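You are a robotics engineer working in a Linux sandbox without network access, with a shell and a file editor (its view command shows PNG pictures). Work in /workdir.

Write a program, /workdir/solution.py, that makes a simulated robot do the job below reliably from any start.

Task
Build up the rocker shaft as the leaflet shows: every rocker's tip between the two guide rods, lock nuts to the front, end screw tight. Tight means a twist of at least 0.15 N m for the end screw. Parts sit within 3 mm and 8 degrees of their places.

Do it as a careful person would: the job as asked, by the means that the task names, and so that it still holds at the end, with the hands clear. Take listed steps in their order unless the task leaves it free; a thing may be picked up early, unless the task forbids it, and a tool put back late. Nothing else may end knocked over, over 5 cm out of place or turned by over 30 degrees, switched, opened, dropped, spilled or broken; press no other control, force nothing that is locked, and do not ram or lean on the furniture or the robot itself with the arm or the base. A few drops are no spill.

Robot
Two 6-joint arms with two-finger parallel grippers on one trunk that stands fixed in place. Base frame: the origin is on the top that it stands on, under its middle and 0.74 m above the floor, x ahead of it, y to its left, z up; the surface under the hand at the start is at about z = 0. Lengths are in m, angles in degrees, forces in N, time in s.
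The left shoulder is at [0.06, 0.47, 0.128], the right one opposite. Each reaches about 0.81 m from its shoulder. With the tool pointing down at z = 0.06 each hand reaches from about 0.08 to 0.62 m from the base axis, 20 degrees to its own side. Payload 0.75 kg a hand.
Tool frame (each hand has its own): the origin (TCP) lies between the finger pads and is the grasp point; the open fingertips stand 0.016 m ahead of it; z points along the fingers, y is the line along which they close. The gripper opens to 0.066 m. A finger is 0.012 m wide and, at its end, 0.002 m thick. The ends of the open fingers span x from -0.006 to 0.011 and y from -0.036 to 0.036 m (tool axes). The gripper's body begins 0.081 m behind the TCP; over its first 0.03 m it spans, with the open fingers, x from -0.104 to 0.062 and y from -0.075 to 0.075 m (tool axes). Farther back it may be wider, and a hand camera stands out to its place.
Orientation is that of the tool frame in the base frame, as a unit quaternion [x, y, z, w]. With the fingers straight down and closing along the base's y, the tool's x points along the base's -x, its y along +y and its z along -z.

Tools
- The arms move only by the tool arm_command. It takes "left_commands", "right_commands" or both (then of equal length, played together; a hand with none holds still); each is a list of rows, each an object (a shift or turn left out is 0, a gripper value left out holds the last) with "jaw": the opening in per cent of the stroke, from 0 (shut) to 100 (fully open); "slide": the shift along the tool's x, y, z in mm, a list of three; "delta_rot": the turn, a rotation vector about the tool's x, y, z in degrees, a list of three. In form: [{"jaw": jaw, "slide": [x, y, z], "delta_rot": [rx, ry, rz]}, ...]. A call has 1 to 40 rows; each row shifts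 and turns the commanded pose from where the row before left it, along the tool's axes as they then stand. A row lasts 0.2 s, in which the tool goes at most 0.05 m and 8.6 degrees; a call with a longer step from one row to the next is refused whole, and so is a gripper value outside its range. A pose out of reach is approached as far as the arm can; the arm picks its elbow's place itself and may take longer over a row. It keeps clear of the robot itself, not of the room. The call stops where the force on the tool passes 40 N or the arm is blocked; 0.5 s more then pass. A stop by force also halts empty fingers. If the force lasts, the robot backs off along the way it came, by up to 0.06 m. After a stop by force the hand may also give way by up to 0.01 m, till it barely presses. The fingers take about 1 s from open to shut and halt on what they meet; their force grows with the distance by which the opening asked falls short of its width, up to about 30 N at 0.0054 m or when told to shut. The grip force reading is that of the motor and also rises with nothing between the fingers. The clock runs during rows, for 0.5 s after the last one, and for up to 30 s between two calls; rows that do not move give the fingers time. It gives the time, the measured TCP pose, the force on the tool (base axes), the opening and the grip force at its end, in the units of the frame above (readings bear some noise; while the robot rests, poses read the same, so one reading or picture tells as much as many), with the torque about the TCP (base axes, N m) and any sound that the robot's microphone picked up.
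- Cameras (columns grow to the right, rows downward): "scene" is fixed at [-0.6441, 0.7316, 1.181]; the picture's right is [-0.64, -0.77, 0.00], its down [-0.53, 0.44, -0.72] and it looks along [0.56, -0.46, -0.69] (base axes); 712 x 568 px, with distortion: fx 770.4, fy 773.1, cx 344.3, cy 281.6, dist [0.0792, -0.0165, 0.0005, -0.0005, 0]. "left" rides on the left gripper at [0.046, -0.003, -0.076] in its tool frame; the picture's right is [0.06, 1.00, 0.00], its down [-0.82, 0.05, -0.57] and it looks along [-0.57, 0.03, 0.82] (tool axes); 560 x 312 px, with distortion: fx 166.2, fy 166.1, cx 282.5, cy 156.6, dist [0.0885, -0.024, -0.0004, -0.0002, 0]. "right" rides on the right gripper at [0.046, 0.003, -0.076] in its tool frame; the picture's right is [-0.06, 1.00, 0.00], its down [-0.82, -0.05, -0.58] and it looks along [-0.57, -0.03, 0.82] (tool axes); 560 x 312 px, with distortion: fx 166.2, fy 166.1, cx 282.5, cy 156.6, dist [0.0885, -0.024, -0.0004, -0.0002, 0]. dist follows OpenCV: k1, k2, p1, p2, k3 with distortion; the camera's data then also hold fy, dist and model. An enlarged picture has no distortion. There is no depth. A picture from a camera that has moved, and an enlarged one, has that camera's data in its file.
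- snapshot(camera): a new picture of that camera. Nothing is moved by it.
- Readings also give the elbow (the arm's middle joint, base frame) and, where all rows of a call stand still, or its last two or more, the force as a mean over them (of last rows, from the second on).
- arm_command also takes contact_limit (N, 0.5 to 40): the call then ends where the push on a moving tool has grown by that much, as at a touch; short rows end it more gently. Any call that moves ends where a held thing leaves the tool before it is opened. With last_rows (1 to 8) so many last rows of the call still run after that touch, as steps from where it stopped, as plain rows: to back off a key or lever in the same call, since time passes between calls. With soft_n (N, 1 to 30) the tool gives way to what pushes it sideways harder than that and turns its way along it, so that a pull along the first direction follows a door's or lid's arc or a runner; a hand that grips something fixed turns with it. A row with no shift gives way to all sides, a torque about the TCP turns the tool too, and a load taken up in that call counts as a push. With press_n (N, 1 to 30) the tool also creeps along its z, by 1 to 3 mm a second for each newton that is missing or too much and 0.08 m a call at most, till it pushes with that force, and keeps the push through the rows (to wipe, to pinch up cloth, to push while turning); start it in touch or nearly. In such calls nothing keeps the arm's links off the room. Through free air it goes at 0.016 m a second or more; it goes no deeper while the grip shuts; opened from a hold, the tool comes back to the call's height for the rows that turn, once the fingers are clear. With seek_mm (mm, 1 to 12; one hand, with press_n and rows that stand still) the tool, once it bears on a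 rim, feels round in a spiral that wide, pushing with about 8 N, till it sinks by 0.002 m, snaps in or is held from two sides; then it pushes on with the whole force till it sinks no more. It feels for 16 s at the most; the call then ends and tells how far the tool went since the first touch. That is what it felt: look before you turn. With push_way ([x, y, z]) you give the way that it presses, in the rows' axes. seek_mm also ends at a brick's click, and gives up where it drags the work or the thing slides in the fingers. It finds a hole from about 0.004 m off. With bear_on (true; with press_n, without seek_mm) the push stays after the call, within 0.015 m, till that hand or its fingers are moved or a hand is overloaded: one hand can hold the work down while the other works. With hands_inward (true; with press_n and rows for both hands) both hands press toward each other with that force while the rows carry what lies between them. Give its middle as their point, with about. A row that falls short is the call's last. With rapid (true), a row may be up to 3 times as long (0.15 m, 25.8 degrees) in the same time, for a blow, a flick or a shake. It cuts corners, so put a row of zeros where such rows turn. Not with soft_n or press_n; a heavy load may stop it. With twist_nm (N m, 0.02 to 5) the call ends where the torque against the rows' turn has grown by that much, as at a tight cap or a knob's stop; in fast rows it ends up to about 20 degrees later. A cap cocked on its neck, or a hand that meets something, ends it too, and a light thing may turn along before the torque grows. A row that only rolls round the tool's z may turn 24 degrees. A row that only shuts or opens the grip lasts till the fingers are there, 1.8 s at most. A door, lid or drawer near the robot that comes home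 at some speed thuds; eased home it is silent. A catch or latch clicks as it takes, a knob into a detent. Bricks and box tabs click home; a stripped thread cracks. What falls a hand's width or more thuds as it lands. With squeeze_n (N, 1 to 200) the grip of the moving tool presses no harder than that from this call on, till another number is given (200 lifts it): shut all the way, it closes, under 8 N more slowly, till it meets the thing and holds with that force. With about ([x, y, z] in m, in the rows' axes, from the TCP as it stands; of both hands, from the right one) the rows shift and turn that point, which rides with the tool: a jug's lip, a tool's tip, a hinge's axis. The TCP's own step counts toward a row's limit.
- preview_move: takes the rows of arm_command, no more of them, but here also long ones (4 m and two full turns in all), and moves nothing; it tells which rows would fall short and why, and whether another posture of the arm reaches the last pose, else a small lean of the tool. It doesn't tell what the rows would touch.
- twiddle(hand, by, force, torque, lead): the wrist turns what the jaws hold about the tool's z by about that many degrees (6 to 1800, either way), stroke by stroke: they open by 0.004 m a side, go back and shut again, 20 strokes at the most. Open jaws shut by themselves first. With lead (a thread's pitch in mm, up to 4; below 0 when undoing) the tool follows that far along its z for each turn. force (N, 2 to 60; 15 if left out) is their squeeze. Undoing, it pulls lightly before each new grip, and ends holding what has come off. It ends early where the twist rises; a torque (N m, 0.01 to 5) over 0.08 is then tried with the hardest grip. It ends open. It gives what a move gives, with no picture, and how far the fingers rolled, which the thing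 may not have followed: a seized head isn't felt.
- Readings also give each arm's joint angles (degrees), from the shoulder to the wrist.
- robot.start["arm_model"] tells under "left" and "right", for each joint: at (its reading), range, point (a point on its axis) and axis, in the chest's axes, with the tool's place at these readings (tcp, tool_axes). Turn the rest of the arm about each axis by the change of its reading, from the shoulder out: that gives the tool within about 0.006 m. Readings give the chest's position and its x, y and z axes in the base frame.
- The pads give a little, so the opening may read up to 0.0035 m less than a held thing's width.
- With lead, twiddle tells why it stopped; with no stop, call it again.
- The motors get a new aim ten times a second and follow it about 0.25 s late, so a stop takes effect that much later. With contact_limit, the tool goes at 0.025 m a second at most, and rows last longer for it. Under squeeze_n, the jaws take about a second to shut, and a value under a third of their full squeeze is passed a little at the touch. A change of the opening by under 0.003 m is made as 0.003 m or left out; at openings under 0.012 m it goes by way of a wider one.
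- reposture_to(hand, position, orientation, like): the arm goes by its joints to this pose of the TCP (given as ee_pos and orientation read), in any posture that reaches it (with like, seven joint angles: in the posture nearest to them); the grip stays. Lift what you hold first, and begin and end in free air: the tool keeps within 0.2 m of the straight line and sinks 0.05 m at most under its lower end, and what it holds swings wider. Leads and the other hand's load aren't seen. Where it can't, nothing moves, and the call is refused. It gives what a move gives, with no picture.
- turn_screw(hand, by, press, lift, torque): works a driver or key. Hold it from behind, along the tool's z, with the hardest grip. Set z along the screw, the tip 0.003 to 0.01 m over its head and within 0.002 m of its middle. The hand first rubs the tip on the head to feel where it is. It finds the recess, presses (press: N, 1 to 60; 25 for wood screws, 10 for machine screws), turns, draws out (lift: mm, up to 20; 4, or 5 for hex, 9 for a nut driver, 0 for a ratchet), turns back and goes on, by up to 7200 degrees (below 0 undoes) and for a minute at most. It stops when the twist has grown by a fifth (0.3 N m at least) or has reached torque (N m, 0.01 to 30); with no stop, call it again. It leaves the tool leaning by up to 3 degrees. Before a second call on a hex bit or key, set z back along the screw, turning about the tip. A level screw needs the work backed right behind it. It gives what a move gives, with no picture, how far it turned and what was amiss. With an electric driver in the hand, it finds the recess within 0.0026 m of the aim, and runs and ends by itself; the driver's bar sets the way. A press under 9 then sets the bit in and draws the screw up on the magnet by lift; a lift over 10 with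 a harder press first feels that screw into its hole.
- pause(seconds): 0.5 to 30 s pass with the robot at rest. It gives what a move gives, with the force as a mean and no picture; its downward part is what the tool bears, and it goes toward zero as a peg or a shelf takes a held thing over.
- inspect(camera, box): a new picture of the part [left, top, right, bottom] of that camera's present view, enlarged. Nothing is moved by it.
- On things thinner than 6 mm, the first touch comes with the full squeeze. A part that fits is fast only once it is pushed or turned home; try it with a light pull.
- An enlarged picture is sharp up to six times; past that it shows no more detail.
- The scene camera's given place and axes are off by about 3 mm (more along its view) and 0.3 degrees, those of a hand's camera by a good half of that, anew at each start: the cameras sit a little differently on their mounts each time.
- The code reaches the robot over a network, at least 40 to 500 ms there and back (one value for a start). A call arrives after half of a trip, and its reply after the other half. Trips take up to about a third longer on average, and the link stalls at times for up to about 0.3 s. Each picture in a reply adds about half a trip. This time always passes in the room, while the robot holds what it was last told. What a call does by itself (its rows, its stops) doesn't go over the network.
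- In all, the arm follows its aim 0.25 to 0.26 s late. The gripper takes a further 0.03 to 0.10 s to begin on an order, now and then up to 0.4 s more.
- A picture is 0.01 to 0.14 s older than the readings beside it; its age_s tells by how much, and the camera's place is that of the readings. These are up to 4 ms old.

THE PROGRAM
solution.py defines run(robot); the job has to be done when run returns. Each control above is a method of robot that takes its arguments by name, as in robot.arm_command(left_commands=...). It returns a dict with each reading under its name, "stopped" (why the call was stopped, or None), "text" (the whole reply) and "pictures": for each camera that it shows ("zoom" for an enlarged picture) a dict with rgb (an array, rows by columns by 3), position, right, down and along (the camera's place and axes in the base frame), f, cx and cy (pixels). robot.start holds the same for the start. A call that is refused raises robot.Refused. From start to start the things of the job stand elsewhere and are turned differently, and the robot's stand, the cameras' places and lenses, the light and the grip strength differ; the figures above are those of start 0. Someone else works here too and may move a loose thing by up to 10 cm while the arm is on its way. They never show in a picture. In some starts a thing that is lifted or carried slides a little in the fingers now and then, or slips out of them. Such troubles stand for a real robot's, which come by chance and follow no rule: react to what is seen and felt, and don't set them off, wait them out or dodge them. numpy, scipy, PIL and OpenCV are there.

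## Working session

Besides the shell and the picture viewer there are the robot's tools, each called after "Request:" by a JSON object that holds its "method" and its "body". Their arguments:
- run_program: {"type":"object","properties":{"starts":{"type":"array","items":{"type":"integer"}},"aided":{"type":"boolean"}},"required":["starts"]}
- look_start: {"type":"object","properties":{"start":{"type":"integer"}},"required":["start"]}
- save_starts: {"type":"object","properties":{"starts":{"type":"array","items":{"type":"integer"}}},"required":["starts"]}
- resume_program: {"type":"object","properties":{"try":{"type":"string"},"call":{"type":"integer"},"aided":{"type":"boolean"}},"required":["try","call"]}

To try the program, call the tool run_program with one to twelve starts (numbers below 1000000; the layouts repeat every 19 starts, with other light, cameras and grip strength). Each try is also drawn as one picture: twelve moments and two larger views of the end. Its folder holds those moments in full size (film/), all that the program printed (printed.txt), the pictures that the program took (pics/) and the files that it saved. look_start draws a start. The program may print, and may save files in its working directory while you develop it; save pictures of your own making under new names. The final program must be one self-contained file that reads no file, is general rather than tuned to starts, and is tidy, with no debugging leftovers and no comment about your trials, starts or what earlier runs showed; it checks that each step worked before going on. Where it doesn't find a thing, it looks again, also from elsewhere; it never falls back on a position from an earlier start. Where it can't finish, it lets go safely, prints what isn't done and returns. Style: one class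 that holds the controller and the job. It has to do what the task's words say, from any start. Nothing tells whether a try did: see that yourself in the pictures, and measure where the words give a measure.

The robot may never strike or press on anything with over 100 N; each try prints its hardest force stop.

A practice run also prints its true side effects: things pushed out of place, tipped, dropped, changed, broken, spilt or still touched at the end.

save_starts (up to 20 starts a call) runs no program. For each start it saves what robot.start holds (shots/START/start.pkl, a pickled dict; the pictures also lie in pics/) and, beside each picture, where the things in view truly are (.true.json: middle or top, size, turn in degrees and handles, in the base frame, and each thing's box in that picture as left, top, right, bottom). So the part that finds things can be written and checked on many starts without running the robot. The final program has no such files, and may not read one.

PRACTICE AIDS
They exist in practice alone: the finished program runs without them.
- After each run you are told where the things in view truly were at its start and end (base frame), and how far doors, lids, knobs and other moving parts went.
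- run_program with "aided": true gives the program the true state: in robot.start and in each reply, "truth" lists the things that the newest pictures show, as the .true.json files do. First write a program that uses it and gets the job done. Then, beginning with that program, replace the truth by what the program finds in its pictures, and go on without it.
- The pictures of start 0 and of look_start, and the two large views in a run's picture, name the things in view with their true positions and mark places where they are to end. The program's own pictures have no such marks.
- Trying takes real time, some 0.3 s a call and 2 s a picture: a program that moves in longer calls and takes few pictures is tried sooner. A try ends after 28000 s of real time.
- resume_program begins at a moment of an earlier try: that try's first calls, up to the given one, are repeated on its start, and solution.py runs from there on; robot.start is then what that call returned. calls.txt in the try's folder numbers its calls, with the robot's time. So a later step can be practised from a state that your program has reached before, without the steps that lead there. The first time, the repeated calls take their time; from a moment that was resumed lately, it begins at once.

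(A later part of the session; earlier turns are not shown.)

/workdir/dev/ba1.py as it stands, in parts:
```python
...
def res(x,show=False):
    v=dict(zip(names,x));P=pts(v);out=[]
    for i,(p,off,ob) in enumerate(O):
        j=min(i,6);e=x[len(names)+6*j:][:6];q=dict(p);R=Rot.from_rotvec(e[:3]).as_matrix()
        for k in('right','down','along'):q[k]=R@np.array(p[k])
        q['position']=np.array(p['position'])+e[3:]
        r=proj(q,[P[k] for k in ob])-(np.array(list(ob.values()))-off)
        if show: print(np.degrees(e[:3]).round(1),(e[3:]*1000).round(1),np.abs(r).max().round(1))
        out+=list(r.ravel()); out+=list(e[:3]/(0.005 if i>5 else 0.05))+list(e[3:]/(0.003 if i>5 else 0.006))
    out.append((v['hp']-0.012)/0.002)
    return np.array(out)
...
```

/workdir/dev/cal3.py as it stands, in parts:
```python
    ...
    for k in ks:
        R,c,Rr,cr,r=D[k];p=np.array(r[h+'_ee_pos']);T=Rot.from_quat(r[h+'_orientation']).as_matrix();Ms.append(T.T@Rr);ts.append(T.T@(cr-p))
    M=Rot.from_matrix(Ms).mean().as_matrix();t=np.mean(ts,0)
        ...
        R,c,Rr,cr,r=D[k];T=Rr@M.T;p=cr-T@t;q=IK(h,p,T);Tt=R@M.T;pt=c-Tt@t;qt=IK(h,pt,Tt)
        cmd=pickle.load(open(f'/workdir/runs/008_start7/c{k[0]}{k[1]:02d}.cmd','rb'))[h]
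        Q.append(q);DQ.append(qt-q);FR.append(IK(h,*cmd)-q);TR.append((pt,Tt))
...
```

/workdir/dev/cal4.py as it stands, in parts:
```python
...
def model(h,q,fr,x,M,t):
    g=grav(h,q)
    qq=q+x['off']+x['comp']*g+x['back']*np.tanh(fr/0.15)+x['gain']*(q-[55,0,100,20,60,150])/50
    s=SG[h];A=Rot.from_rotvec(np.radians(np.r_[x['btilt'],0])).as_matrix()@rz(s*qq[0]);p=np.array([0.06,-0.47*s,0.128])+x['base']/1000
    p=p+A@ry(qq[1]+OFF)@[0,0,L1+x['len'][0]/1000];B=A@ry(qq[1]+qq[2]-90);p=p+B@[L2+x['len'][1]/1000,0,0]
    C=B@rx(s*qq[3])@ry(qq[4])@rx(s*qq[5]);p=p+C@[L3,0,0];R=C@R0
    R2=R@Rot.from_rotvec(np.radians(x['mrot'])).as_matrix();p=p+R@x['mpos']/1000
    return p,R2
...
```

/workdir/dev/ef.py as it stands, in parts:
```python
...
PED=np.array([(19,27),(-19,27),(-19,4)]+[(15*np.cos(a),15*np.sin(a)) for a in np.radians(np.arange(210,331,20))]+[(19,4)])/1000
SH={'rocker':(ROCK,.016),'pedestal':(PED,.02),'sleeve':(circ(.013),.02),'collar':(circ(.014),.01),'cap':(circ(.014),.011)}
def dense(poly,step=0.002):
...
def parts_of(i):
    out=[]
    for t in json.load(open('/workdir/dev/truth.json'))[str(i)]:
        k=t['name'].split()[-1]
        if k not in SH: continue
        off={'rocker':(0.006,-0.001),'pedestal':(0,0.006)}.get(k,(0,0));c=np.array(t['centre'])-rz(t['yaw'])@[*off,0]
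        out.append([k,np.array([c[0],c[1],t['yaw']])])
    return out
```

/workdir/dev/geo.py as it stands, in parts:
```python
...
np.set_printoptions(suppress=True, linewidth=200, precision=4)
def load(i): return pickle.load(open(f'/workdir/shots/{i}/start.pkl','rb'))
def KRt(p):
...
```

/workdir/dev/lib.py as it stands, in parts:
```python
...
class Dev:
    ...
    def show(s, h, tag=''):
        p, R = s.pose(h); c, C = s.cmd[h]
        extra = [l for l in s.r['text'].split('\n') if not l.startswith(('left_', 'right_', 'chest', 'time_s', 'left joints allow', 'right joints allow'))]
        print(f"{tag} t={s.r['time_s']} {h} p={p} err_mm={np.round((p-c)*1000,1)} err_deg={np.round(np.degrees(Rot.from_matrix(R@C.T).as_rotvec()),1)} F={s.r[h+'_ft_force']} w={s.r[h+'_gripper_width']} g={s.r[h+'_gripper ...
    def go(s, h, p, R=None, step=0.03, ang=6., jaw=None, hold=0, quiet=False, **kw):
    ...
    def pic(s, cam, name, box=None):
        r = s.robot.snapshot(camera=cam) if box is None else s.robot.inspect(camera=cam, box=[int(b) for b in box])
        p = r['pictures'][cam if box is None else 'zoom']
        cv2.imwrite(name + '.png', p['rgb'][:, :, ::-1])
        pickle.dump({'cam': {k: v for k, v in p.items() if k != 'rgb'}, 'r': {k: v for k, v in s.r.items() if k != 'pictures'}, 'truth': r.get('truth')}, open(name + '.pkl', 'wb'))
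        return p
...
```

View /workdir/v/a.png

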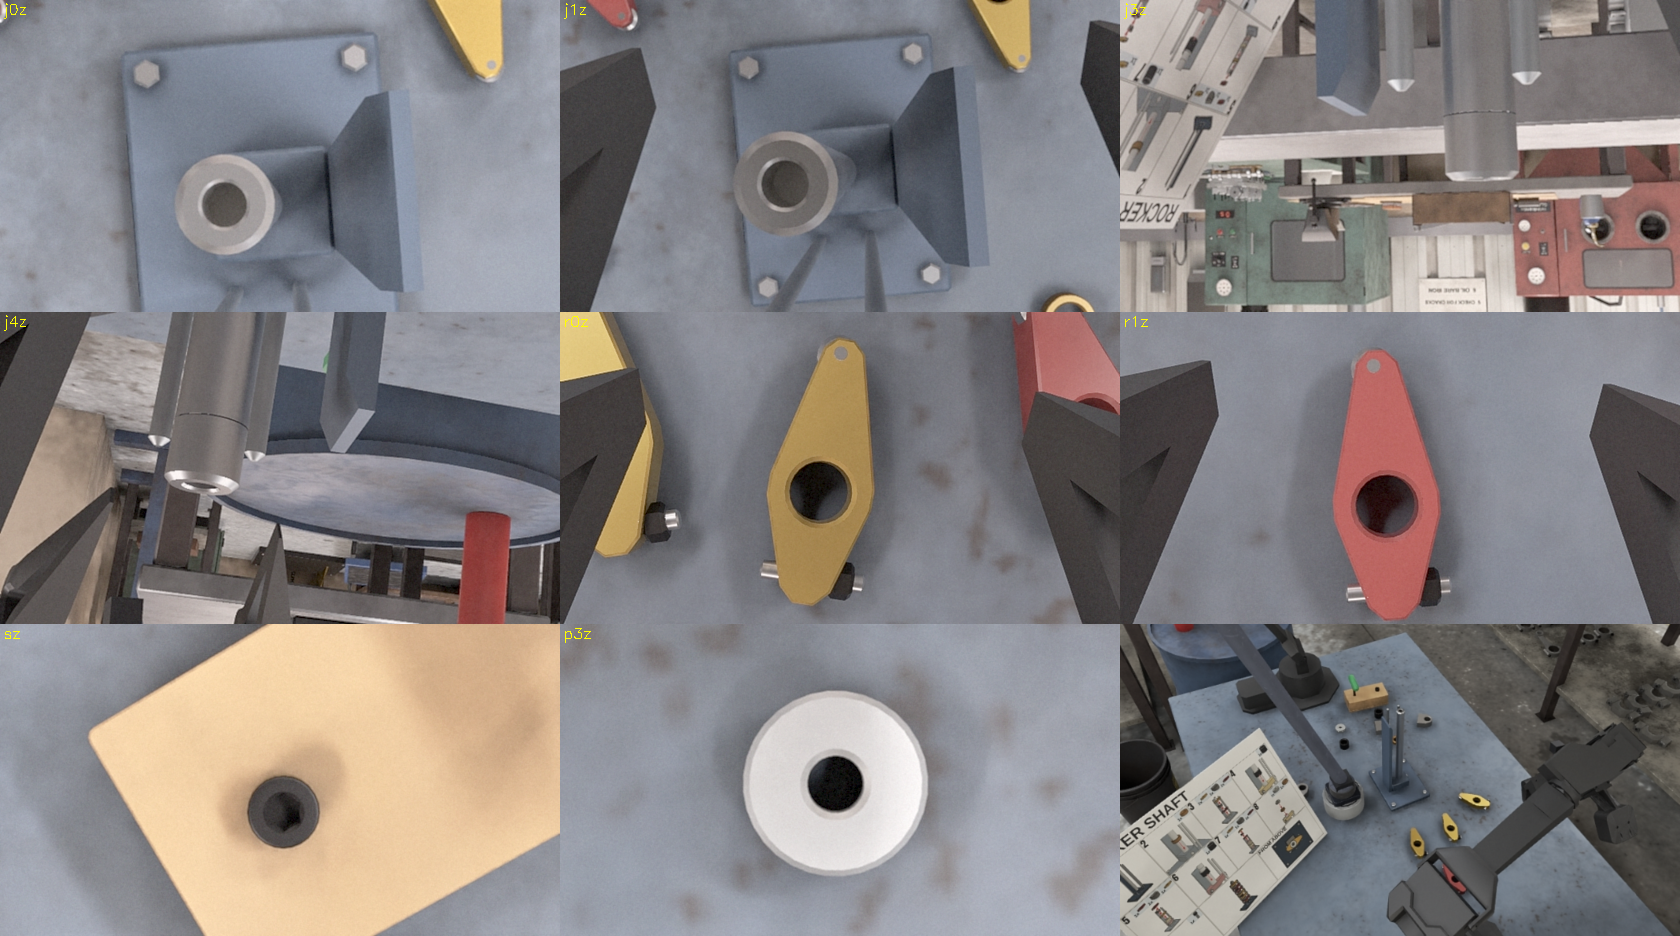

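```bash
mkdir -p /workdir/dev/src && cd /workdir/dev/src && cat > a_head.py <<'E'
"""Builds up the rocker shaft on its jig.

Lengths are in mm and angles in degrees, in the base frame unless a name says otherwise.
The arms' readings are several degrees off, so a Kalman filter keeps each arm's calibration
together with the poses of the jig and the parts, and corrects all of them from the edges
seen in every hand picture.
"""
from itertools import combinations, product
from types import SimpleNamespace as Record

import cv2
import numpy as np
from scipy.linalg import block_diag
from scipy.spatial import ConvexHull
from scipy.spatial.transform import Rotation

# The leaflet's order, from the foot of the shaft upward.
ORDER = ['collar', 'exhaust', 'pedestal', 'intake', 'sleeve', 'intake', 'pedestal', 'exhaust',
         'sleeve', 'exhaust', 'pedestal', 'intake', 'collar', 'cap']
ROCKERS = ('exhaust', 'intake')
UP = np.array([0., 0., 1.])

# Arm: a shoulder, an elbow and a spherical wrist. SIDE is the sign of a shoulder's y.
SIDE = {'left': 1, 'right': -1}
SHOULDER = np.array([60., 470., 128.])
UPPER_ARM, ARM_KINK = np.hypot(300, 60), np.degrees(np.arctan2(60, 300))
FOREARM, WRIST_TO_TCP = 300., 199.74
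TOOL_AXES = np.array([[0., 0, 1], [0, 1, 0], [-1, 0, 0]])
JOINT_MIN = np.array([-58., -100, 10, -170, 8, -172])
JOINT_MAX = np.array([75.5, 66, 172, 170, 123, 172])
HALF_PLAY = np.array([0.3, 0.55, 0.55, 0.17, 0.17, 0.25])   # friction's dead band, each way
STEP_SCATTER = np.array([0.08, 0.08, 0.1, 0.2, 0.18, 0.2])  # of a joint's step, from stick-slip
STROKE = 66.
FINGERTIP = np.array([2.6, 0., 16.3])                       # middle of the tips, tool axes

# An arm's calibration, and how little is known of it at first.
OFFSET, BASE, MOUNT_TURN, MOUNT_SHIFT, WOBBLE = (slice(0, 6), slice(6, 9), slice(9, 12),
                                                 slice(12, 15), slice(15, 21))
WOBBLE_SIGMA = np.array([0.05, 0.07, 0.07, 0.15, 0.15, 0.15])
ARM_SIGMA = np.r_[1, 1, 1, 2.5, 2.5, 2.5, [7] * 3, [0.25] * 3, [1.2] * 3, WOBBLE_SIGMA]


def turn(axis, angle):
    """Rotation about the x, y or z axis (0, 1, 2)."""
    c, s = np.cos(np.radians(angle)), np.sin(np.radians(angle))
    i, j = (axis + 1) % 3, (axis + 2) % 3
    matrix = np.eye(3)
    matrix[i, i], matrix[i, j], matrix[j, i], matrix[j, j] = c, -s, s, c
    return matrix


def from_rotvec(vector):
    return cv2.Rodrigues(np.radians(vector))[0]


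def to_rotvec(matrix):
    return Rotation.from_matrix(matrix).as_rotvec(degrees=True)


def yaw_of(matrix):
    return np.degrees(np.arctan2(matrix[1, 0], matrix[0, 0]))


def wrap(angle):
    return (angle + 180) % 360 - 180


def leaning(heading, lean, side_lean=0.):
    """Tool axes with the fingers down and toward a heading; lean > 0 has the camera on top."""
    return turn(2, heading + 180) @ turn(0, side_lean) @ turn(1, 180 + lean)


def forward(hand, q):
    """TCP, tool axes and elbow of the nominal arm."""
    sign = -SIDE[hand]
    swing = turn(2, sign * q[0])
    elbow = SHOULDER * [1, -sign, 1] + (swing @ turn(1, q[1] + ARM_KINK))[:, 2] * UPPER_ARM
    forearm = swing @ turn(1, q[1] + q[2] - 90)
    wrist = forearm @ turn(0, sign * q[3]) @ turn(1, q[4]) @ turn(0, sign * q[5])
    return elbow + forearm[:, 0] * FOREARM + wrist[:, 0] * WRIST_TO_TCP, wrist @ TOOL_AXES, elbow


def inverse(hand, p, R):
    """Joint angles of the nominal arm, or None beyond its reach."""
    sign = -SIDE[hand]
    wrist = p - R[:, 2] * WRIST_TO_TCP - SHOULDER * [1, -sign, 1]
    out, span = np.hypot(*wrist[:2]), np.linalg.norm(wrist)
    if not 60 < span < UPPER_ARM + FOREARM:
        return None
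    shoulder = np.arccos((UPPER_ARM ** 2 + span ** 2 - FOREARM ** 2) / (2 * UPPER_ARM * span))
    elbow = np.arccos((UPPER_ARM ** 2 + FOREARM ** 2 - span ** 2) / (2 * UPPER_ARM * FOREARM))
    swing = np.degrees(np.arctan2(wrist[1], wrist[0]))
    q2 = np.degrees(np.arctan2(out, wrist[2]) - shoulder) - ARM_KINK
    q3 = 180 - np.degrees(elbow) + ARM_KINK
    M = (turn(2, swing) @ turn(1, q2 + q3 - 90)).T @ R @ TOOL_AXES.T
    q4, q5, q6 = np.degrees([np.arctan2(M[1, 0], -M[2, 0]), np.arccos(np.clip(M[0, 0], -1, 1)),
                             np.arctan2(M[0, 1], M[0, 2])])
    return np.array([sign * swing, q2, q3, sign * q4, q5, sign * q6])


# Shapes. A solid is convex; the prisms among them also give the edges looked for in pictures.

def circle(radius, x=0., y=0., corners=24):
    angles = np.arange(corners) * 2 * np.pi / corners
    return np.c_[np.cos(angles), np.sin(angles)] * radius * (1 + 3.3 / corners ** 2) + [x, y]


def rectangle(x0, x1, y0, y1):
    return np.array([(x0, y0), (x1, y0), (x1, y1), (x0, y1)], float)


def mirrored(half):
    return np.array(half + [(x, -y) for x, y in half[::-1]], float)


def hull(points):
    points = np.array(points, float)
    planes = np.unique(ConvexHull(points).equations.round(6), axis=0)
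    middle = (points.min(0) + points.max(0)) / 2
    return Record(planes=planes, middle=middle, size=np.linalg.norm(points - middle, axis=1).max(),
                  outline=None, bore=0.)


def prism(outline, bottom, top, bore=0., edges='all'):
    """edges: which ones show reliably, 'all', 'upright' or 'none'."""
    solid = hull([(x, y, z) for x, y in outline for z in (bottom, top)])
    solid.outline, solid.bottom, solid.top, solid.bore, solid.edges = outline, bottom, top, bore, edges
    return solid


def shape(solids, rims=(), fine_rims=()):
    """rims are (radius, z) of circles about the z axis; the fine ones show only from close by."""
    return Record(solids=solids, rims=list(rims), fine_rims=list(fine_rims), height=solids[0].top)


def bored(outline, height, extras=()):
    return shape([prism(outline, 0, height, BORE), *extras], [(BORE, height - CHAMFER)],
                 [(BORE + CHAMFER, height), (BORE, CHAMFER)])


BORE, CHAMFER = 9.2, 1.5
SHAFT_TOP, SEAT = 254., 38.
ROCKER = bored(mirrored([(44.2, 2), (40, 5.5), (4, 15.2), (-3, 15.2), (-28.5, 7.5), (-33.2, 3)]), 16,
               [prism(rectangle(-29, -20, -17, 15), 3, 13, edges='none')])
SHAPES = {
    'exhaust': ROCKER,
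    'intake': ROCKER,
    'pedestal': bored(np.r_[[(19, 4), (19, 27), (-19, 27), (-19, 4)], circle(15)[14:23]], 20),
    'sleeve': bored(circle(13), 20),
    'collar': bored(circle(14), 10),
    'cap': shape([prism(circle(14), 0, 11, 4.3)], [(4.3, 10.2)]),
    'screw': shape([prism(circle(6.5), 0, 8), prism(circle(4), -18, 0, edges='upright')]),
    'block': shape([prism(rectangle(-30, 30, -60, 60), 0, 36),
                    prism(rectangle(-34, 34, 24, 46), 36, 92, edges='none')]),
    # The jig's x points from the shaft to the fence; the rods stand at -y.
    'jig': shape([prism(circle(9), SEAT, SHAFT_TOP - 1.2),
                  prism(rectangle(-55.6, 51.4, -68, 69.5), 0, 10),
                  prism(rectangle(-20, 28, -20, 20), 10, SEAT, edges='none'),
                  prism(rectangle(28, 36.8, -20, 20), 10, 235),
                  *[prism(circle(3, x, -35.7, 12), 10, 234, edges='upright') for x in (-13.4, 13.4)],
                  *[prism(circle(4.7, x, y, 12), 10, 14) for x in (-45.7, 41.9) for y in (-58, 59.4)]],
                 [(4., SHAFT_TOP - 1)], [(7.8, SHAFT_TOP), (5., SHAFT_TOP)]),
}
FINGER = np.array([(-2.6, 0, 16.5), (7.8, 0, 16.5), (-2.6, 1.6, 16.5), (7.8, 1.6, 16.5),
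                   (-27, 7, -56), (28, 5, -50), (-27, 24, -56), (29, 24, -48),
                   (-20, 7, -81), (20, 7, -81), (-20, 26, -81), (20, 26, -81)])
FINGER_SOLID = hull(FINGER)


def shape_edges(form, eye, spacing, fine):
    """Points, tangents and loop numbers of the edges that a shape shows to an eye.

    Seen from the eye, every tangent has the material on its left.
    """
    points, tangents, loops = [], [], []

    def add(start, end, loop, limit=40):
        count = int(np.clip(round(np.linalg.norm(end - start) / spacing), 1, limit))
        points.append(start + np.outer((np.arange(count) + 0.5) / count, end - start))
        tangents.append(np.tile((end - start) / np.linalg.norm(end - start), (count, 1)))
        loops.append(np.full(count, loop))

    for number, solid in enumerate(form.solids):
        if solid.edges == 'none':
            continue
        corners = np.c_[solid.outline, np.zeros(len(solid.outline))]
        sides = np.roll(corners, -1, 0) - corners
        facing = np.cross(eye - corners, sides)[:, 2] > 0
        bottom, top = UP * (solid.bottom + 0.3), UP * (solid.top - 0.3)
        for k, corner in enumerate(corners):
            if solid.edges == 'all':
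                start = corner + (bottom if facing[k] else top)
                add(start, start + sides[k], number)
            if facing[k] != facing[k - 1]:
                ends = (top, bottom) if facing[k] else (bottom, top)
                seen = np.hypot(*(eye - corner)[:2]) / np.linalg.norm(eye - corner - top)
                count = min(int(seen * (solid.top - solid.bottom) / spacing), 25)
                if count:
                    add(corner + ends[0], corner + ends[1], number, count)
    for number, (radius, z) in enumerate(form.rims + (form.fine_rims if fine else [])):
        angles = np.linspace(0, 2 * np.pi, max(10, int(2 * np.pi * radius / spacing)), endpoint=False)
        points.append(np.c_[radius * np.cos(angles), radius * np.sin(angles), np.full(len(angles), z)])
        tangents.append(np.c_[np.sin(angles), -np.cos(angles), 0 * angles])
        loops.append(np.full(len(angles), len(form.solids) + number))
    return np.concatenate(points), np.concatenate(tangents), np.concatenate(loops)


def blocks_view(solid, eye, points, margin):
    """Which points lie behind a solid grown by the margin, all in the solid's frame."""
    rays = points - eye
    toward = solid.middle - eye
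    if (np.linalg.norm(np.cross(rays, toward), axis=1) / np.linalg.norm(rays, axis=1)).min() > solid.size + margin:
        return np.zeros(len(points), bool)
    rate = rays @ solid.planes[:, :3].T
    cross = (margin - solid.planes @ np.r_[eye, 1]) / np.where(np.abs(rate) < 1e-9, 1e-9, rate)
    enter = np.where(rate < 0, cross, 0).max(1)
    hidden = enter < np.where(rate >= 0, cross, 1).min(1, initial=1)
    if solid.bore:
        ends = (solid.top - CHAMFER, solid.bottom + CHAMFER)
        shares = [np.clip((z - eye[2]) / np.where(rays[:, 2] == 0, 1e-9, rays[:, 2]), 0, 1) for z in ends]
        radii = [np.linalg.norm(eye[:2] + rays[:, :2] * share[:, None], axis=1) for share in shares]
        hidden &= np.maximum(*radii) > solid.bore - margin
    return hidden


# Pictures.

def sample(image, pixels):
    pixels = pixels.astype(np.float32)
    flat = pixels.reshape(-1, pixels.shape[-2], 2)
    values = cv2.remap(image, flat[..., 0], flat[..., 1], cv2.INTER_LINEAR, borderMode=cv2.BORDER_REPLICATE)
    return values.reshape(pixels.shape[:-1] + image.shape[2:])


def edge_field(image, blur):
    """The structure tensor of a picture, in a form from which edge_strength reads."""
    smooth = cv2.GaussianBlur(image, (0, 0), blur)
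    gx, gy = (cv2.Sobel(smooth, cv2.CV_32F, *order, scale=blur / 8) for order in ((1, 0), (0, 1)))
    return np.dstack([(gx * gx - gy * gy).sum(2), 2 * (gx * gy).sum(2)])


def edge_strength(field, pixels, normals):
    """0 to 1: how plainly an edge with that normal runs through each pixel."""
    tensor = sample(field, pixels)
    nx, ny = normals[..., 0], normals[..., 1]
    across = np.sqrt(np.maximum(tensor[..., 0] * (nx * nx - ny * ny) + tensor[..., 1] * 2 * nx * ny, 0))
    return across / (across + 0.25)


def measure_edges(image, pixels, normals, reach):
    """Offset along each normal to the plainest edge near by, and that edge's weight."""
    offsets = np.arange(-reach - 1.5, reach + 1.6, 0.5)
    line = pixels[:, None] + offsets[:, None] * normals[:, None]
    along = normals[:, None, ::-1] * [1.2, -1.2]
    profile = sum(sample(image, line + k * along) for k in (-1, 0, 1)) / 3
    slope, offsets = np.linalg.norm(profile[:, 4:] - profile[:, :-4], axis=2), offsets[2:-2]
    peak = (slope[:, 1:-1] >= slope[:, :-2]) & (slope[:, 1:-1] >= slope[:, 2:])
    best = np.argmax(peak * slope[:, 1:-1] * np.exp(-(offsets[1:-1] / reach) ** 2), 1) + 1
    rows = np.arange(len(best))
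    before, at, after = (slope[rows, best + k] for k in (-1, 0, 1))
    fraction = np.clip(0.5 * (before - after) / np.minimum(before - 2 * at + after, -1e-6), -1, 1)
    return offsets[best] + 0.5 * fraction, peak[rows, best - 1] * at ** 2 / (at ** 2 + 0.5 ** 2)


E
cat > b_est.py <<'E'
class ShaftBuilder:
    """The controller and the job."""

    class Failed(Exception):
        """A step that could not be done."""

    def __init__(self, robot):
        self.robot = robot
        self.reply = robot.start
        self.covariance = np.zeros((0, 0))
        self.bodies = []
        self.jig = None
        self.arms = {hand: self.new_arm(hand) for hand in SIDE}

    # What is known: the arms' calibration and the bodies' poses.

    def new_state(self, sigmas):
        first = len(self.covariance)
        self.covariance = block_diag(self.covariance, np.diag(np.square(sigmas)))
        return np.arange(first, len(self.covariance))

    def new_arm(self, hand):
        p, R = self.read_pose(hand)
        position, axes = self.read_camera(self.robot.start['pictures'][hand])
        q = inverse(hand, p, R)
        return Record(hand=hand, cal=np.zeros(len(ARM_SIGMA)), state=self.new_state(ARM_SIGMA),
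                      mount=(R.T @ (position - p), R.T @ axes), lens=self.robot.start['pictures'][hand],
                      command=q, last_seen=q, lag=np.zeros(6), jaw=STROKE)

    def read_pose(self, hand):
        return (np.array(self.reply[hand + '_ee_pos']) * 1000,
                Rotation.from_quat(self.reply[hand + '_orientation']).as_matrix())

    @staticmethod
    def read_camera(picture):
        axes = np.array([picture['right'], picture['down'], picture['along']]).T
        return np.array(picture['position']) * 1000, Rotation.from_matrix(axes).as_matrix()

    def joints(self, hand):
        q = inverse(hand, *self.read_pose(hand))
        read = np.delete(self.reply[hand + '_joint angles'], 2)
        return q if q is not None and np.abs(q - read).max() < 1 else read

    def opening(self, hand):
        return self.reply[hand + '_gripper_width'] * 1000

    def tool(self, hand, q=None, cal=None):
        """Where the tool truly is at these joint readings."""
        q = self.joints(hand) if q is None else q
        cal = self.arms[hand].cal if cal is None else cal
        p, R, _ = forward(hand, q + cal[OFFSET] + cal[WOBBLE])
        return p + cal[BASE], R

    def camera(self, hand, q, cal=None):
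        cal = self.arms[hand].cal if cal is None else cal
        p, R = self.tool(hand, q, cal)
        position, axes = self.arms[hand].mount
        return p + R @ (position + cal[MOUNT_SHIFT]), R @ from_rotvec(cal[MOUNT_TURN]) @ axes

    def reach(self, hand, p, R, spare=0.):
        """Joint readings that truly put the tool there, or None if the arm can't."""
        cal = self.arms[hand].cal
        q = inverse(hand, p - cal[BASE], R)
        if q is None:
            return None
        q = wrap(q - cal[OFFSET] - cal[WOBBLE])
        return q if (q > JOINT_MIN + spare).all() and (q < JOINT_MAX - spare).all() else None

    def pose(self, body):
        """A body's pose is kept in the base frame, or in the frame of the tool that holds it."""
        if body.hand is None:
            return body.p, body.R
        p, R = self.tool(body.hand)
        return p + R @ body.p, R @ body.R

    @staticmethod
    def new_body(kind, p, yaw=0.):
        return Record(kind=kind, form=SHAPES[kind], p=np.array(p, float), R=turn(2, yaw),
                      hand=None, state=None, mounted=False)

    def doubt(self, body, sigmas, axes=np.eye(3)):
        """Forgets how well a body was known; sigmas are shifts and turns about the given axes."""
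        if body.state is None:
            body.state = self.new_state(np.zeros(6))
        self.covariance[body.state] = self.covariance[:, body.state] = 0
        frame = block_diag(axes, axes)
        self.covariance[np.ix_(body.state, body.state)] = frame @ np.diag(np.square(sigmas)) @ frame.T

    def keep(self, body, shift=20.):
        """Takes a body that stands on the table into the model."""
        self.doubt(body, [shift, shift, 0.05, 0.02, 0.02, 15])
        self.bodies.append(body)

    def correct(self, change):
        for arm in self.arms.values():
            arm.cal += change[arm.state]
        for body in self.bodies:
            if body.state is not None:
                body.p = body.p + change[body.state[:3]]
                body.R = from_rotvec(change[body.state[3:]]) @ body.R

    def age_wobble(self, arm, q):
        """The part of the error that belongs to one posture fades as the arm leaves it."""
        travel = np.linalg.norm(q - arm.last_seen)
        if travel > 0.3:
            kept, state = 0.95 * np.exp(-travel / 25), arm.state[WOBBLE]
            arm.cal[WOBBLE] *= kept
            self.covariance[state] *= kept
            self.covariance[:, state] *= kept
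            self.covariance[state, state] += (1 - kept ** 2) * WOBBLE_SIGMA ** 2
            arm.last_seen = q

    def twists(self, frame, view):
        """How the tool's or the camera's frame moves with each number of the arm's calibration."""
        arm = self.arms[view.hand]
        p, R = frame(view.hand, view.q)
        result = np.zeros((6, len(self.covariance)))
        for k, step in zip(arm.state, np.eye(len(arm.cal)) * 1e-3):
            moved, turned = frame(view.hand, view.q, arm.cal + step)
            spin = (turned @ R.T)[[2, 0, 1], [1, 2, 0]] / 1e-3
            result[:, k] = np.r_[(moved - p) / 1e-3 - np.cross(spin, p), spin]
        return result

    # Seeing.

    def photograph(self, hand, box):
        picture = self.robot.inspect(camera=hand, box=[int(round(v)) for v in box])['pictures']['zoom']
        return self.new_view(hand, picture)

    def new_view(self, hand, picture):
        arm = self.arms[hand]
        position, axes = self.read_camera(picture)
        R = axes @ arm.mount[1].T
        q = inverse(hand, position - R @ arm.mount[0], R)
        self.age_wobble(arm, q)
        rgb = picture['rgb'].astype(np.float32)
        image = np.sqrt(rgb + 8) * 11 / np.sqrt(np.clip(np.median(rgb), 70, 200) + 8)
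        return Record(hand=hand, q=q, opening=self.opening(hand), rgb=rgb, image=image, fields={},
                      smooth=cv2.GaussianBlur(image, (0, 0), 0.9), focal=picture['f'],
                      centre=np.array([picture['cx'], picture['cy']]), size=np.array(rgb.shape[1::-1]))

    def pose_in(self, view, body):
        if body.hand != view.hand:
            return self.pose(body)
        p, R = self.tool(view.hand, view.q)
        return p + R @ body.p, R @ body.R

    def project(self, view, points):
        eye, axes = self.camera(view.hand, view.q)
        local = (points - eye) @ axes
        return view.centre + view.focal * local[..., :2] / np.maximum(local[..., 2:], 1)

    def on_level(self, view, pixels, z):
        """The points at height z that these pixels show."""
        eye, axes = self.camera(view.hand, view.q)
        flat = (np.array(pixels, float) - view.centre) / view.focal
        rays = np.concatenate([flat, np.ones_like(flat[..., :1])], -1) @ axes.T
        return eye + rays * (z - eye[2]) / np.minimum(rays[..., 2:], -0.2)

    def behind_fingers(self, view, points, margin=1.5):
        p, R = self.tool(view.hand, view.q)
        eye = self.camera(view.hand, view.q)[0]
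        local = (np.vstack([eye, points]) - p) @ R
        hidden = np.zeros(len(points), bool)
        for sign in (1, -1):
            finger = local * [1, sign, 1] - [0, view.opening / 2, 0]
            hidden |= blocks_view(FINGER_SOLID, finger[0], finger[1:], margin)
        return hidden

    def visible(self, view, points, owner=None):
        pixels = self.project(view, points)
        seen = ((pixels > 3) & (pixels < view.size - 4)).all(1)
        if not seen.any():
            return seen
        seen &= ~self.behind_fingers(view, points)
        eye = self.camera(view.hand, view.q)[0]
        for body in [other for other in self.bodies if other is not owner] + [owner] * (owner is not None):
            p, R = self.pose_in(view, body)
            local, local_eye = (points - p) @ R, (eye - p) @ R
            for solid in body.form.solids:
                seen &= ~blocks_view(solid, local_eye, local, -0.45 if body is owner else 0.2)
        return seen

    def edges(self, view, body, fine=True, spacing=5.):
        """The edges that a body should show in a picture, about spacing pixels apart."""
        p, R = self.pose_in(view, body)
        eye, axes = self.camera(view.hand, view.q)
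        pixel = max((p + R[:, 2] * body.form.height - eye) @ axes[:, 2], 20) / view.focal
        points, tangents, loops = shape_edges(body.form, (eye - p) @ R, spacing * pixel, fine and pixel < 0.24)
        points, tangents = p + points @ R.T, tangents @ R.T
        seen = self.visible(view, points, body)
        points, tangents = points[seen], tangents[seen]
        pixels = self.project(view, points)
        normals = (self.project(view, points + 0.01 * tangents) - pixels)[:, ::-1] * [-1, 1]
        normals /= np.linalg.norm(normals, axis=1, keepdims=True) + 1e-12
        return Record(points=points, pixels=pixels, normals=normals, loops=loops[seen],
                      share=seen.mean(), pixel=pixel)

    def match(self, view, edges, radius, angles=(0,), scales=(1,)):
        """Slides edges over the picture, up to radius pixels; gives the best score and place."""
        if len(edges.pixels) < 8:
            return 0., edges.pixels
        blur = int(np.clip(round(0.55 / edges.pixel), 1, 4))
        if blur not in view.fields:
            view.fields[blur] = edge_field(view.image, blur)
        steps = np.arange(-(radius // blur), radius // blur + 1) * blur * 1.
        shifts = np.stack(np.meshgrid(steps, steps), -1).reshape(-1, 1, 2)
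        shifts = shifts[np.linalg.norm(shifts[:, 0], axis=1) <= radius + 0.5]
        middle, best = edges.pixels.mean(0), (-1., None)
        for angle, scale in product(angles, scales):
            spin = turn(2, angle)[:2, :2].T
            pixels = middle + (edges.pixels - middle) @ spin * scale
            scores = np.concatenate([edge_strength(view.fields[blur], pixels + some, edges.normals @ spin).mean(1)
                                     for some in np.array_split(shifts, len(shifts) // 8000 + 1)])
            if scores.max() > best[0]:
                best = scores.max(), pixels + shifts[scores.argmax(), 0]
        return best

    def fit(self, view, bodies, matched=(), reach=4.):
        """Corrects the whole model from the edges of these bodies (iterated Kalman update).

        matched: (body, edges, pixels) that match gave; the fit sets out from those.
        """
        size = len(self.covariance)
        change = np.zeros(size)
        for stage in [None] * (2 if matched else 0) + [reach, reach, reach * 0.6, 2., 1.5, 1.5]:
            frames = self.twists(self.camera, view), self.twists(self.tool, view)
            information, pull = np.zeros((size, size)), np.zeros(size)
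            for body, edges, offsets, weights in self.observe(view, bodies, matched, stage):
                normal, gradient = self.edge_equations(view, edges, offsets, weights)
                motion = self.relative_twists(view, body, *frames)
                information += motion.T @ normal @ motion
                pull += motion.T @ (gradient + normal @ motion @ change)
            gain = self.covariance @ np.linalg.inv(np.eye(size) + information @ self.covariance)
            self.correct(gain @ pull - change)
            change = gain @ pull
        self.covariance = (gain + gain.T) / 2

    def observe(self, view, bodies, matched, reach):
        if reach is None:
            for body, edges, pixels in matched:
                p, R = self.pose_in(view, body)
                edges.local = getattr(edges, 'local', (edges.points - p) @ R)
                edges.points = p + edges.local @ R.T
                offsets = ((pixels - self.project(view, edges.points)) * edges.normals).sum(1)
                yield body, edges, offsets, np.ones(len(offsets))
            return
        for body in bodies:
            edges = self.edges(view, body, fine=reach <= 2)
            if len(edges.points) >= 8:
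                offsets, weights = measure_edges(view.smooth, edges.pixels, edges.normals, max(reach, 1.5))
                yield body, edges, offsets, weights / (1 + (offsets / (0.5 * reach)) ** 2)

    def edge_equations(self, view, edges, offsets, weights):
        """Normal equations for a body's twist, allowing for a small bias in each loop of edges."""
        eye, axes = self.camera(view.hand, view.q)
        local = (edges.points - eye) @ axes
        depthwise = -(edges.normals * local[:, :2]).sum(1) / local[:, 2]
        rate = view.focal / local[:, 2:] * np.c_[edges.normals, depthwise] @ axes.T
        loops = edges.loops[:, None] == np.unique(edges.loops)
        biases = np.c_[loops, loops * edges.normals[:, :1], loops * edges.normals[:, 1:]]
        sigmas = np.repeat([0.4 + 0.12 / edges.pixel, 0.25 + 0.03 / edges.pixel], [loops.shape[1], 2 * loops.shape[1]])
        design = np.c_[rate, np.cross(edges.points, rate), biases]
        normal, gradient = design.T * weights @ design, design.T @ (weights * offsets)
        share = normal[:6, 6:] @ np.linalg.inv(normal[6:, 6:] + np.diag(sigmas ** -2.))
        return normal[:6, :6] - share @ normal[6:, :6], gradient[:6] - share @ gradient[6:]

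    def relative_twists(self, view, body, camera_twists, tool_twists):
        held = body.hand == view.hand
        motion = held * tool_twists - camera_twists
        if body.state is not None:
            p = self.pose_in(view, body)[0]
            axes = self.tool(view.hand, view.q)[1] if held else np.eye(3)
            spins = np.radians(axes)
            motion[:, body.state] += np.block([[axes, np.cross(p, spins.T).T], [np.zeros((3, 3)), spins]])
        return motion

    def agreement(self, view, body):
        """The share of a body's edges that are found where the model has them."""
        edges = self.edges(view, body, fine=False)
        if len(edges.points) < 8:
            return 0.
        slack = 1 + 0.35 / edges.pixel
        offsets, weights = measure_edges(view.smooth, edges.pixels, edges.normals, 2 * slack)
        return np.mean((np.abs(offsets) < slack) & (weights > 0.2))

E
cat > ../off.py <<'E'
# offline helpers
import sys,glob,pickle,json,time
import numpy as np,cv2
np.set_printoptions(suppress=True,linewidth=200,precision=2)
src=''.join(open(f).read() for f in sorted(glob.glob('/workdir/dev/src/*.py')))
exec(compile(src,'sol','exec'))
TRUTH=json.load(open('/workdir/dev/truth.json'))
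KIND={'thrust collar':'collar','exhaust rocker':'exhaust','intake rocker':'intake','shaft pedestal':'pedestal','spacer sleeve':'sleeve','shaft end cap':'cap','end screw':'screw'}
def true_parts(ts):
    out=[]
    for t in ts:
        k=KIND.get(t['name'])
        if k in(None,'screw'): continue
        off={'exhaust':(6,-1),'intake':(6,-1),'pedestal':(0,6)}.get(k,(0,0));c=np.array(t['centre'])*1000-turn(2,t['yaw'])@[*off,0];c[2]=0
        out.append((k,c,t['yaw']))
    return out
def builder(i):
    return ShaftBuilder(Record(start=pickle.load(open(f'/workdir/shots/{i}/start.pkl','rb'))))
def oldview(b,run,name,hand):
    d=pickle.load(open(f'/workdir/runs/{run}/{name}.pkl','rb'));p=d['cam'];p['rgb']=cv2.imread(f'/workdir/runs/{run}/{name}.png')[:,:,::-1]
    if 'dist' in p:
        K=np.array([[p['f'],0,p['cx']],[0,p['fy'],p['cy']],[0,0,1]]);K2=K.copy();K2[1,1]=p['f'];p['rgb']=cv2.undistort(p['rgb'].copy(),K,p['dist'],None,K2)
    b.reply=d['r'];v=b.new_view(hand,p);v.name=name;return v
def overlay(b,v,bodies=None,k=1,text=''):
    im=cv2.resize(v.rgb[:,:,::-1].astype(np.uint8),None,fx=k,fy=k,interpolation=cv2.INTER_CUBIC)
    for body in (b.bodies if bodies is None else bodies):
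        e=b.edges(v,body)
        for u in e.pixels: cv2.circle(im,tuple(np.round(((u+.5)*k-.5)*16).astype(int)),10,(0,255,0),-1,cv2.LINE_AA,4)
    cv2.putText(im,getattr(v,'name','')+' '+text,(3,14),0,0.5,(0,255,255));return im
def sheet(ims,cols,out='/workdir/v/a.png',scale=1):
    ims=list(ims)
    while len(ims)%cols: ims.append(ims[0]*0)
    im=np.vstack([np.hstack(ims[k:k+cols]) for k in range(0,len(ims),cols)])
    cv2.imwrite(out,im if scale==1 else cv2.resize(im,None,fx=scale,fy=scale,interpolation=cv2.INTER_AREA))
E
cat > ../t1.py <<'E'
from off import *
b=builder(7)
b.arms['left'].cal[:9]=[-0.8,-0.2,-0.4,3,1.1,1.4,0.8,5,-3.9]; b.arms['right'].cal[:9]=[0.5,1.3,-0.4,-0.8,-3.2,1.4,-11.7,-0.5,7.1]
for k,c,y in true_parts(TRUTH['7']): b.keep(b.new_body(k,c,y),0.5)
b.jig=b.new_body('jig',[252.2,2.7,0]);b.keep(b.jig,3)
ims=[]
L=[('010_start7',n,h) for h in('left','right') for n in [h[0]+s for s in('0b','0c','1a','1b','1c','2a','2b','2c','j')]]+[('007_start7',n,'right') for n in('j0b','j0z','j1z','j2z','p0z','p1z','p2z','p3z')]+[('008_start7',n,'left') for n in('r0z','r1z')]
for run,n,h in L:
    t=time.time();v=oldview(b,run,n,h);m=[]
    for body in b.bodies:
        e=b.edges(v,body,False)
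        if e.share>0.4 or (body is b.jig and len(e.points)>40):
            s,px=b.match(v,e,int(6/e.pixel));m.append((body,e,px))
    b.fit(v,[x[0] for x in m],m)
    print(n,round(time.time()-t,2),[(x[0].kind[:3],round(float(b.agreement(v,x[0])),2)) for x in m],b.arms[h].cal[WOBBLE])
    if n in('l1b','lj','r2c','rj','j0z','j1z','j2z','p0z','p1z','p2z','p3z','r0z'): ims.append(overlay(b,v))
for a in b.arms.values(): print(a.cal[:15])
print(b.jig.p,yaw_of(b.jig.R))
sheet(ims,3)
E
cd .. && python3 t1.py
```

```text
l0b 0.2 [('exh', 0.97), ('int', 0.95), ('exh', 0.97)] [ 0.  0. -0. -0.  0.  0.]
l0c 0.74 [] [ 0.  0. -0. -0.  0.  0.]
l1a 0.25 [('int', 1.0), ('int', 1.0), ('int', 0.79), ('jig', 0.91)] [ 0.01  0.01  0.01  0.02  0.04 -0.04]
l1b 1.56 [('exh', 0.98), ('int', 1.0), ('jig', 1.0)] [ 0.01  0.01  0.01  0.03  0.05 -0.03]
l1c 0.17 [('exh', 0.98)] [ 0.    0.01  0.01  0.01  0.03 -0.01]
l2a 1.31 [('col', 1.0), ('jig', 0.63)] [ 0.   -0.04 -0.02  0.    0.03 -0.03]
l2b 0.63 [('col', 0.95), ('sle', 1.0), ('jig', 0.87)] [ 0.   -0.05 -0.03  0.    0.04 -0.02]
l2c 1.55 [('exh', 0.89), ('int', 0.96), ('int', 0.89), ('exh', 0.87), ('exh', 0.91), ('jig', 0.98)] [ 0.   -0.02 -0.01  0.01 -0.01 -0.03]
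lj 2.09 [('col', 0.89), ('exh', 0.83), ('int', 0.62), ('int', 0.86), ('col', 0.86), ('jig', 0.91)] [-0.07 -0.05 -0.01  0.14 -0.01  0.08]
r0b 0.54 [('ped', 0.95), ('ped', 0.94), ('cap', 0.72)] [-0. -0.  0.  0. -0. -0.]
r0c 0.37 [] [-0. -0.  0.  0. -0. -0.]
r1a 0.49 [('col', 0.98), ('sle', 1.0), ('jig', 0.89)] [-0.01 -0.    0.   -0.01 -0.    0.07]
r1b 0.51 [('ped', 0.96), ('ped', 0.95), ('col', 0.88), ('jig', 0.74)] [-0.   -0.   -0.01  0.02 -0.01  0.04]
r1c 0.31 [('ped', 0.84), ('ped', 0.89), ('sle', 0.93)] [-0.   -0.01 -0.01  0.01 -0.01  0.03]
r2a 0.3 [('col', 0.75), ('exh', 0.92), ('int', 0.93), ('jig', 0.96)] [-0.   -0.05 -0.02  0.02  0.04  0.01]
r2b 0.43 [('int', 0.9), ('int', 0.8), ('jig', 0.69)] [-0.   -0.07 -0.03 -0.03  0.05 -0.02]
r2c 0.51 [('col', 0.89), ('ped', 0.98), ('sle', 0.93), ('ped', 0.96), ('sle', 1.0), ('jig', 0.82)] [-0.   -0.04 -0.02 -0.01 -0.01  0.01]
rj 0.29 [('col', 0.89), ('sle', 1.0), ('int', 0.9), ('col', 0.84), ('jig', 0.89)] [-0.01 -0.06 -0.   -0.05 -0.07  0.04]
j0b 0.35 [('col', 0.94), ('exh', 0.98), ('int', 0.88), ('int', 0.68), ('col', 0.84), ('jig', 0.84)] [-0.04 -0.07 -0.01  0.01 -0.03 -0.03]
j0z 0.15 [('jig', 0.81)] [-0.04 -0.07 -0.01  0.04 -0.04 -0.05]
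j1z 0.15 [('jig', 0.91)] [-0.01  0.    0.05  0.11 -0.14  0.  ]
j2z 0.21 [('int', 0.83), ('int', 0.97), ('jig', 0.61)] [ 0.01 -0.12  0.05  0.09 -0.07 -0.03]
p0z 0.11 [('ped', 0.6)] [ 0.06 -0.01 -0.01  0.17  0.12  0.03]
p1z 0.11 [('sle', 0.85)] [ 0.03 -0.02 -0.04  0.13 -0.   -0.02]
p2z 0.11 [('col', 0.99)] [ 0.08 -0.03 -0.03  0.21  0.08  0.01]
p3z 0.19 [('cap', 1.0)] [ 0.02 -0.01  0.01  0.04  0.06  0.01]
r0z 0.14 [('int', 0.93)] [ 0.02  0.01  0.03  0.03  0.12 -0.02]
r1z 0.21 [('exh', 0.86)] [ 0.    0.02  0.03 -0.01  0.05  0.03]
[-1.16  0.13 -0.39  3.1   0.99  1.07  0.02  1.93 -2.42 -0.21 -0.19  0.01  0.55 -0.01 -1.7 ]
[  0.28   0.38  -0.32  -0.52  -2.8    1.29 -12.03   0.7   -1.03   0.08   0.31  -0.02  -0.63   0.23  -3.4 ]
[251.     4.35   0.05] -0.1386667778210985
```

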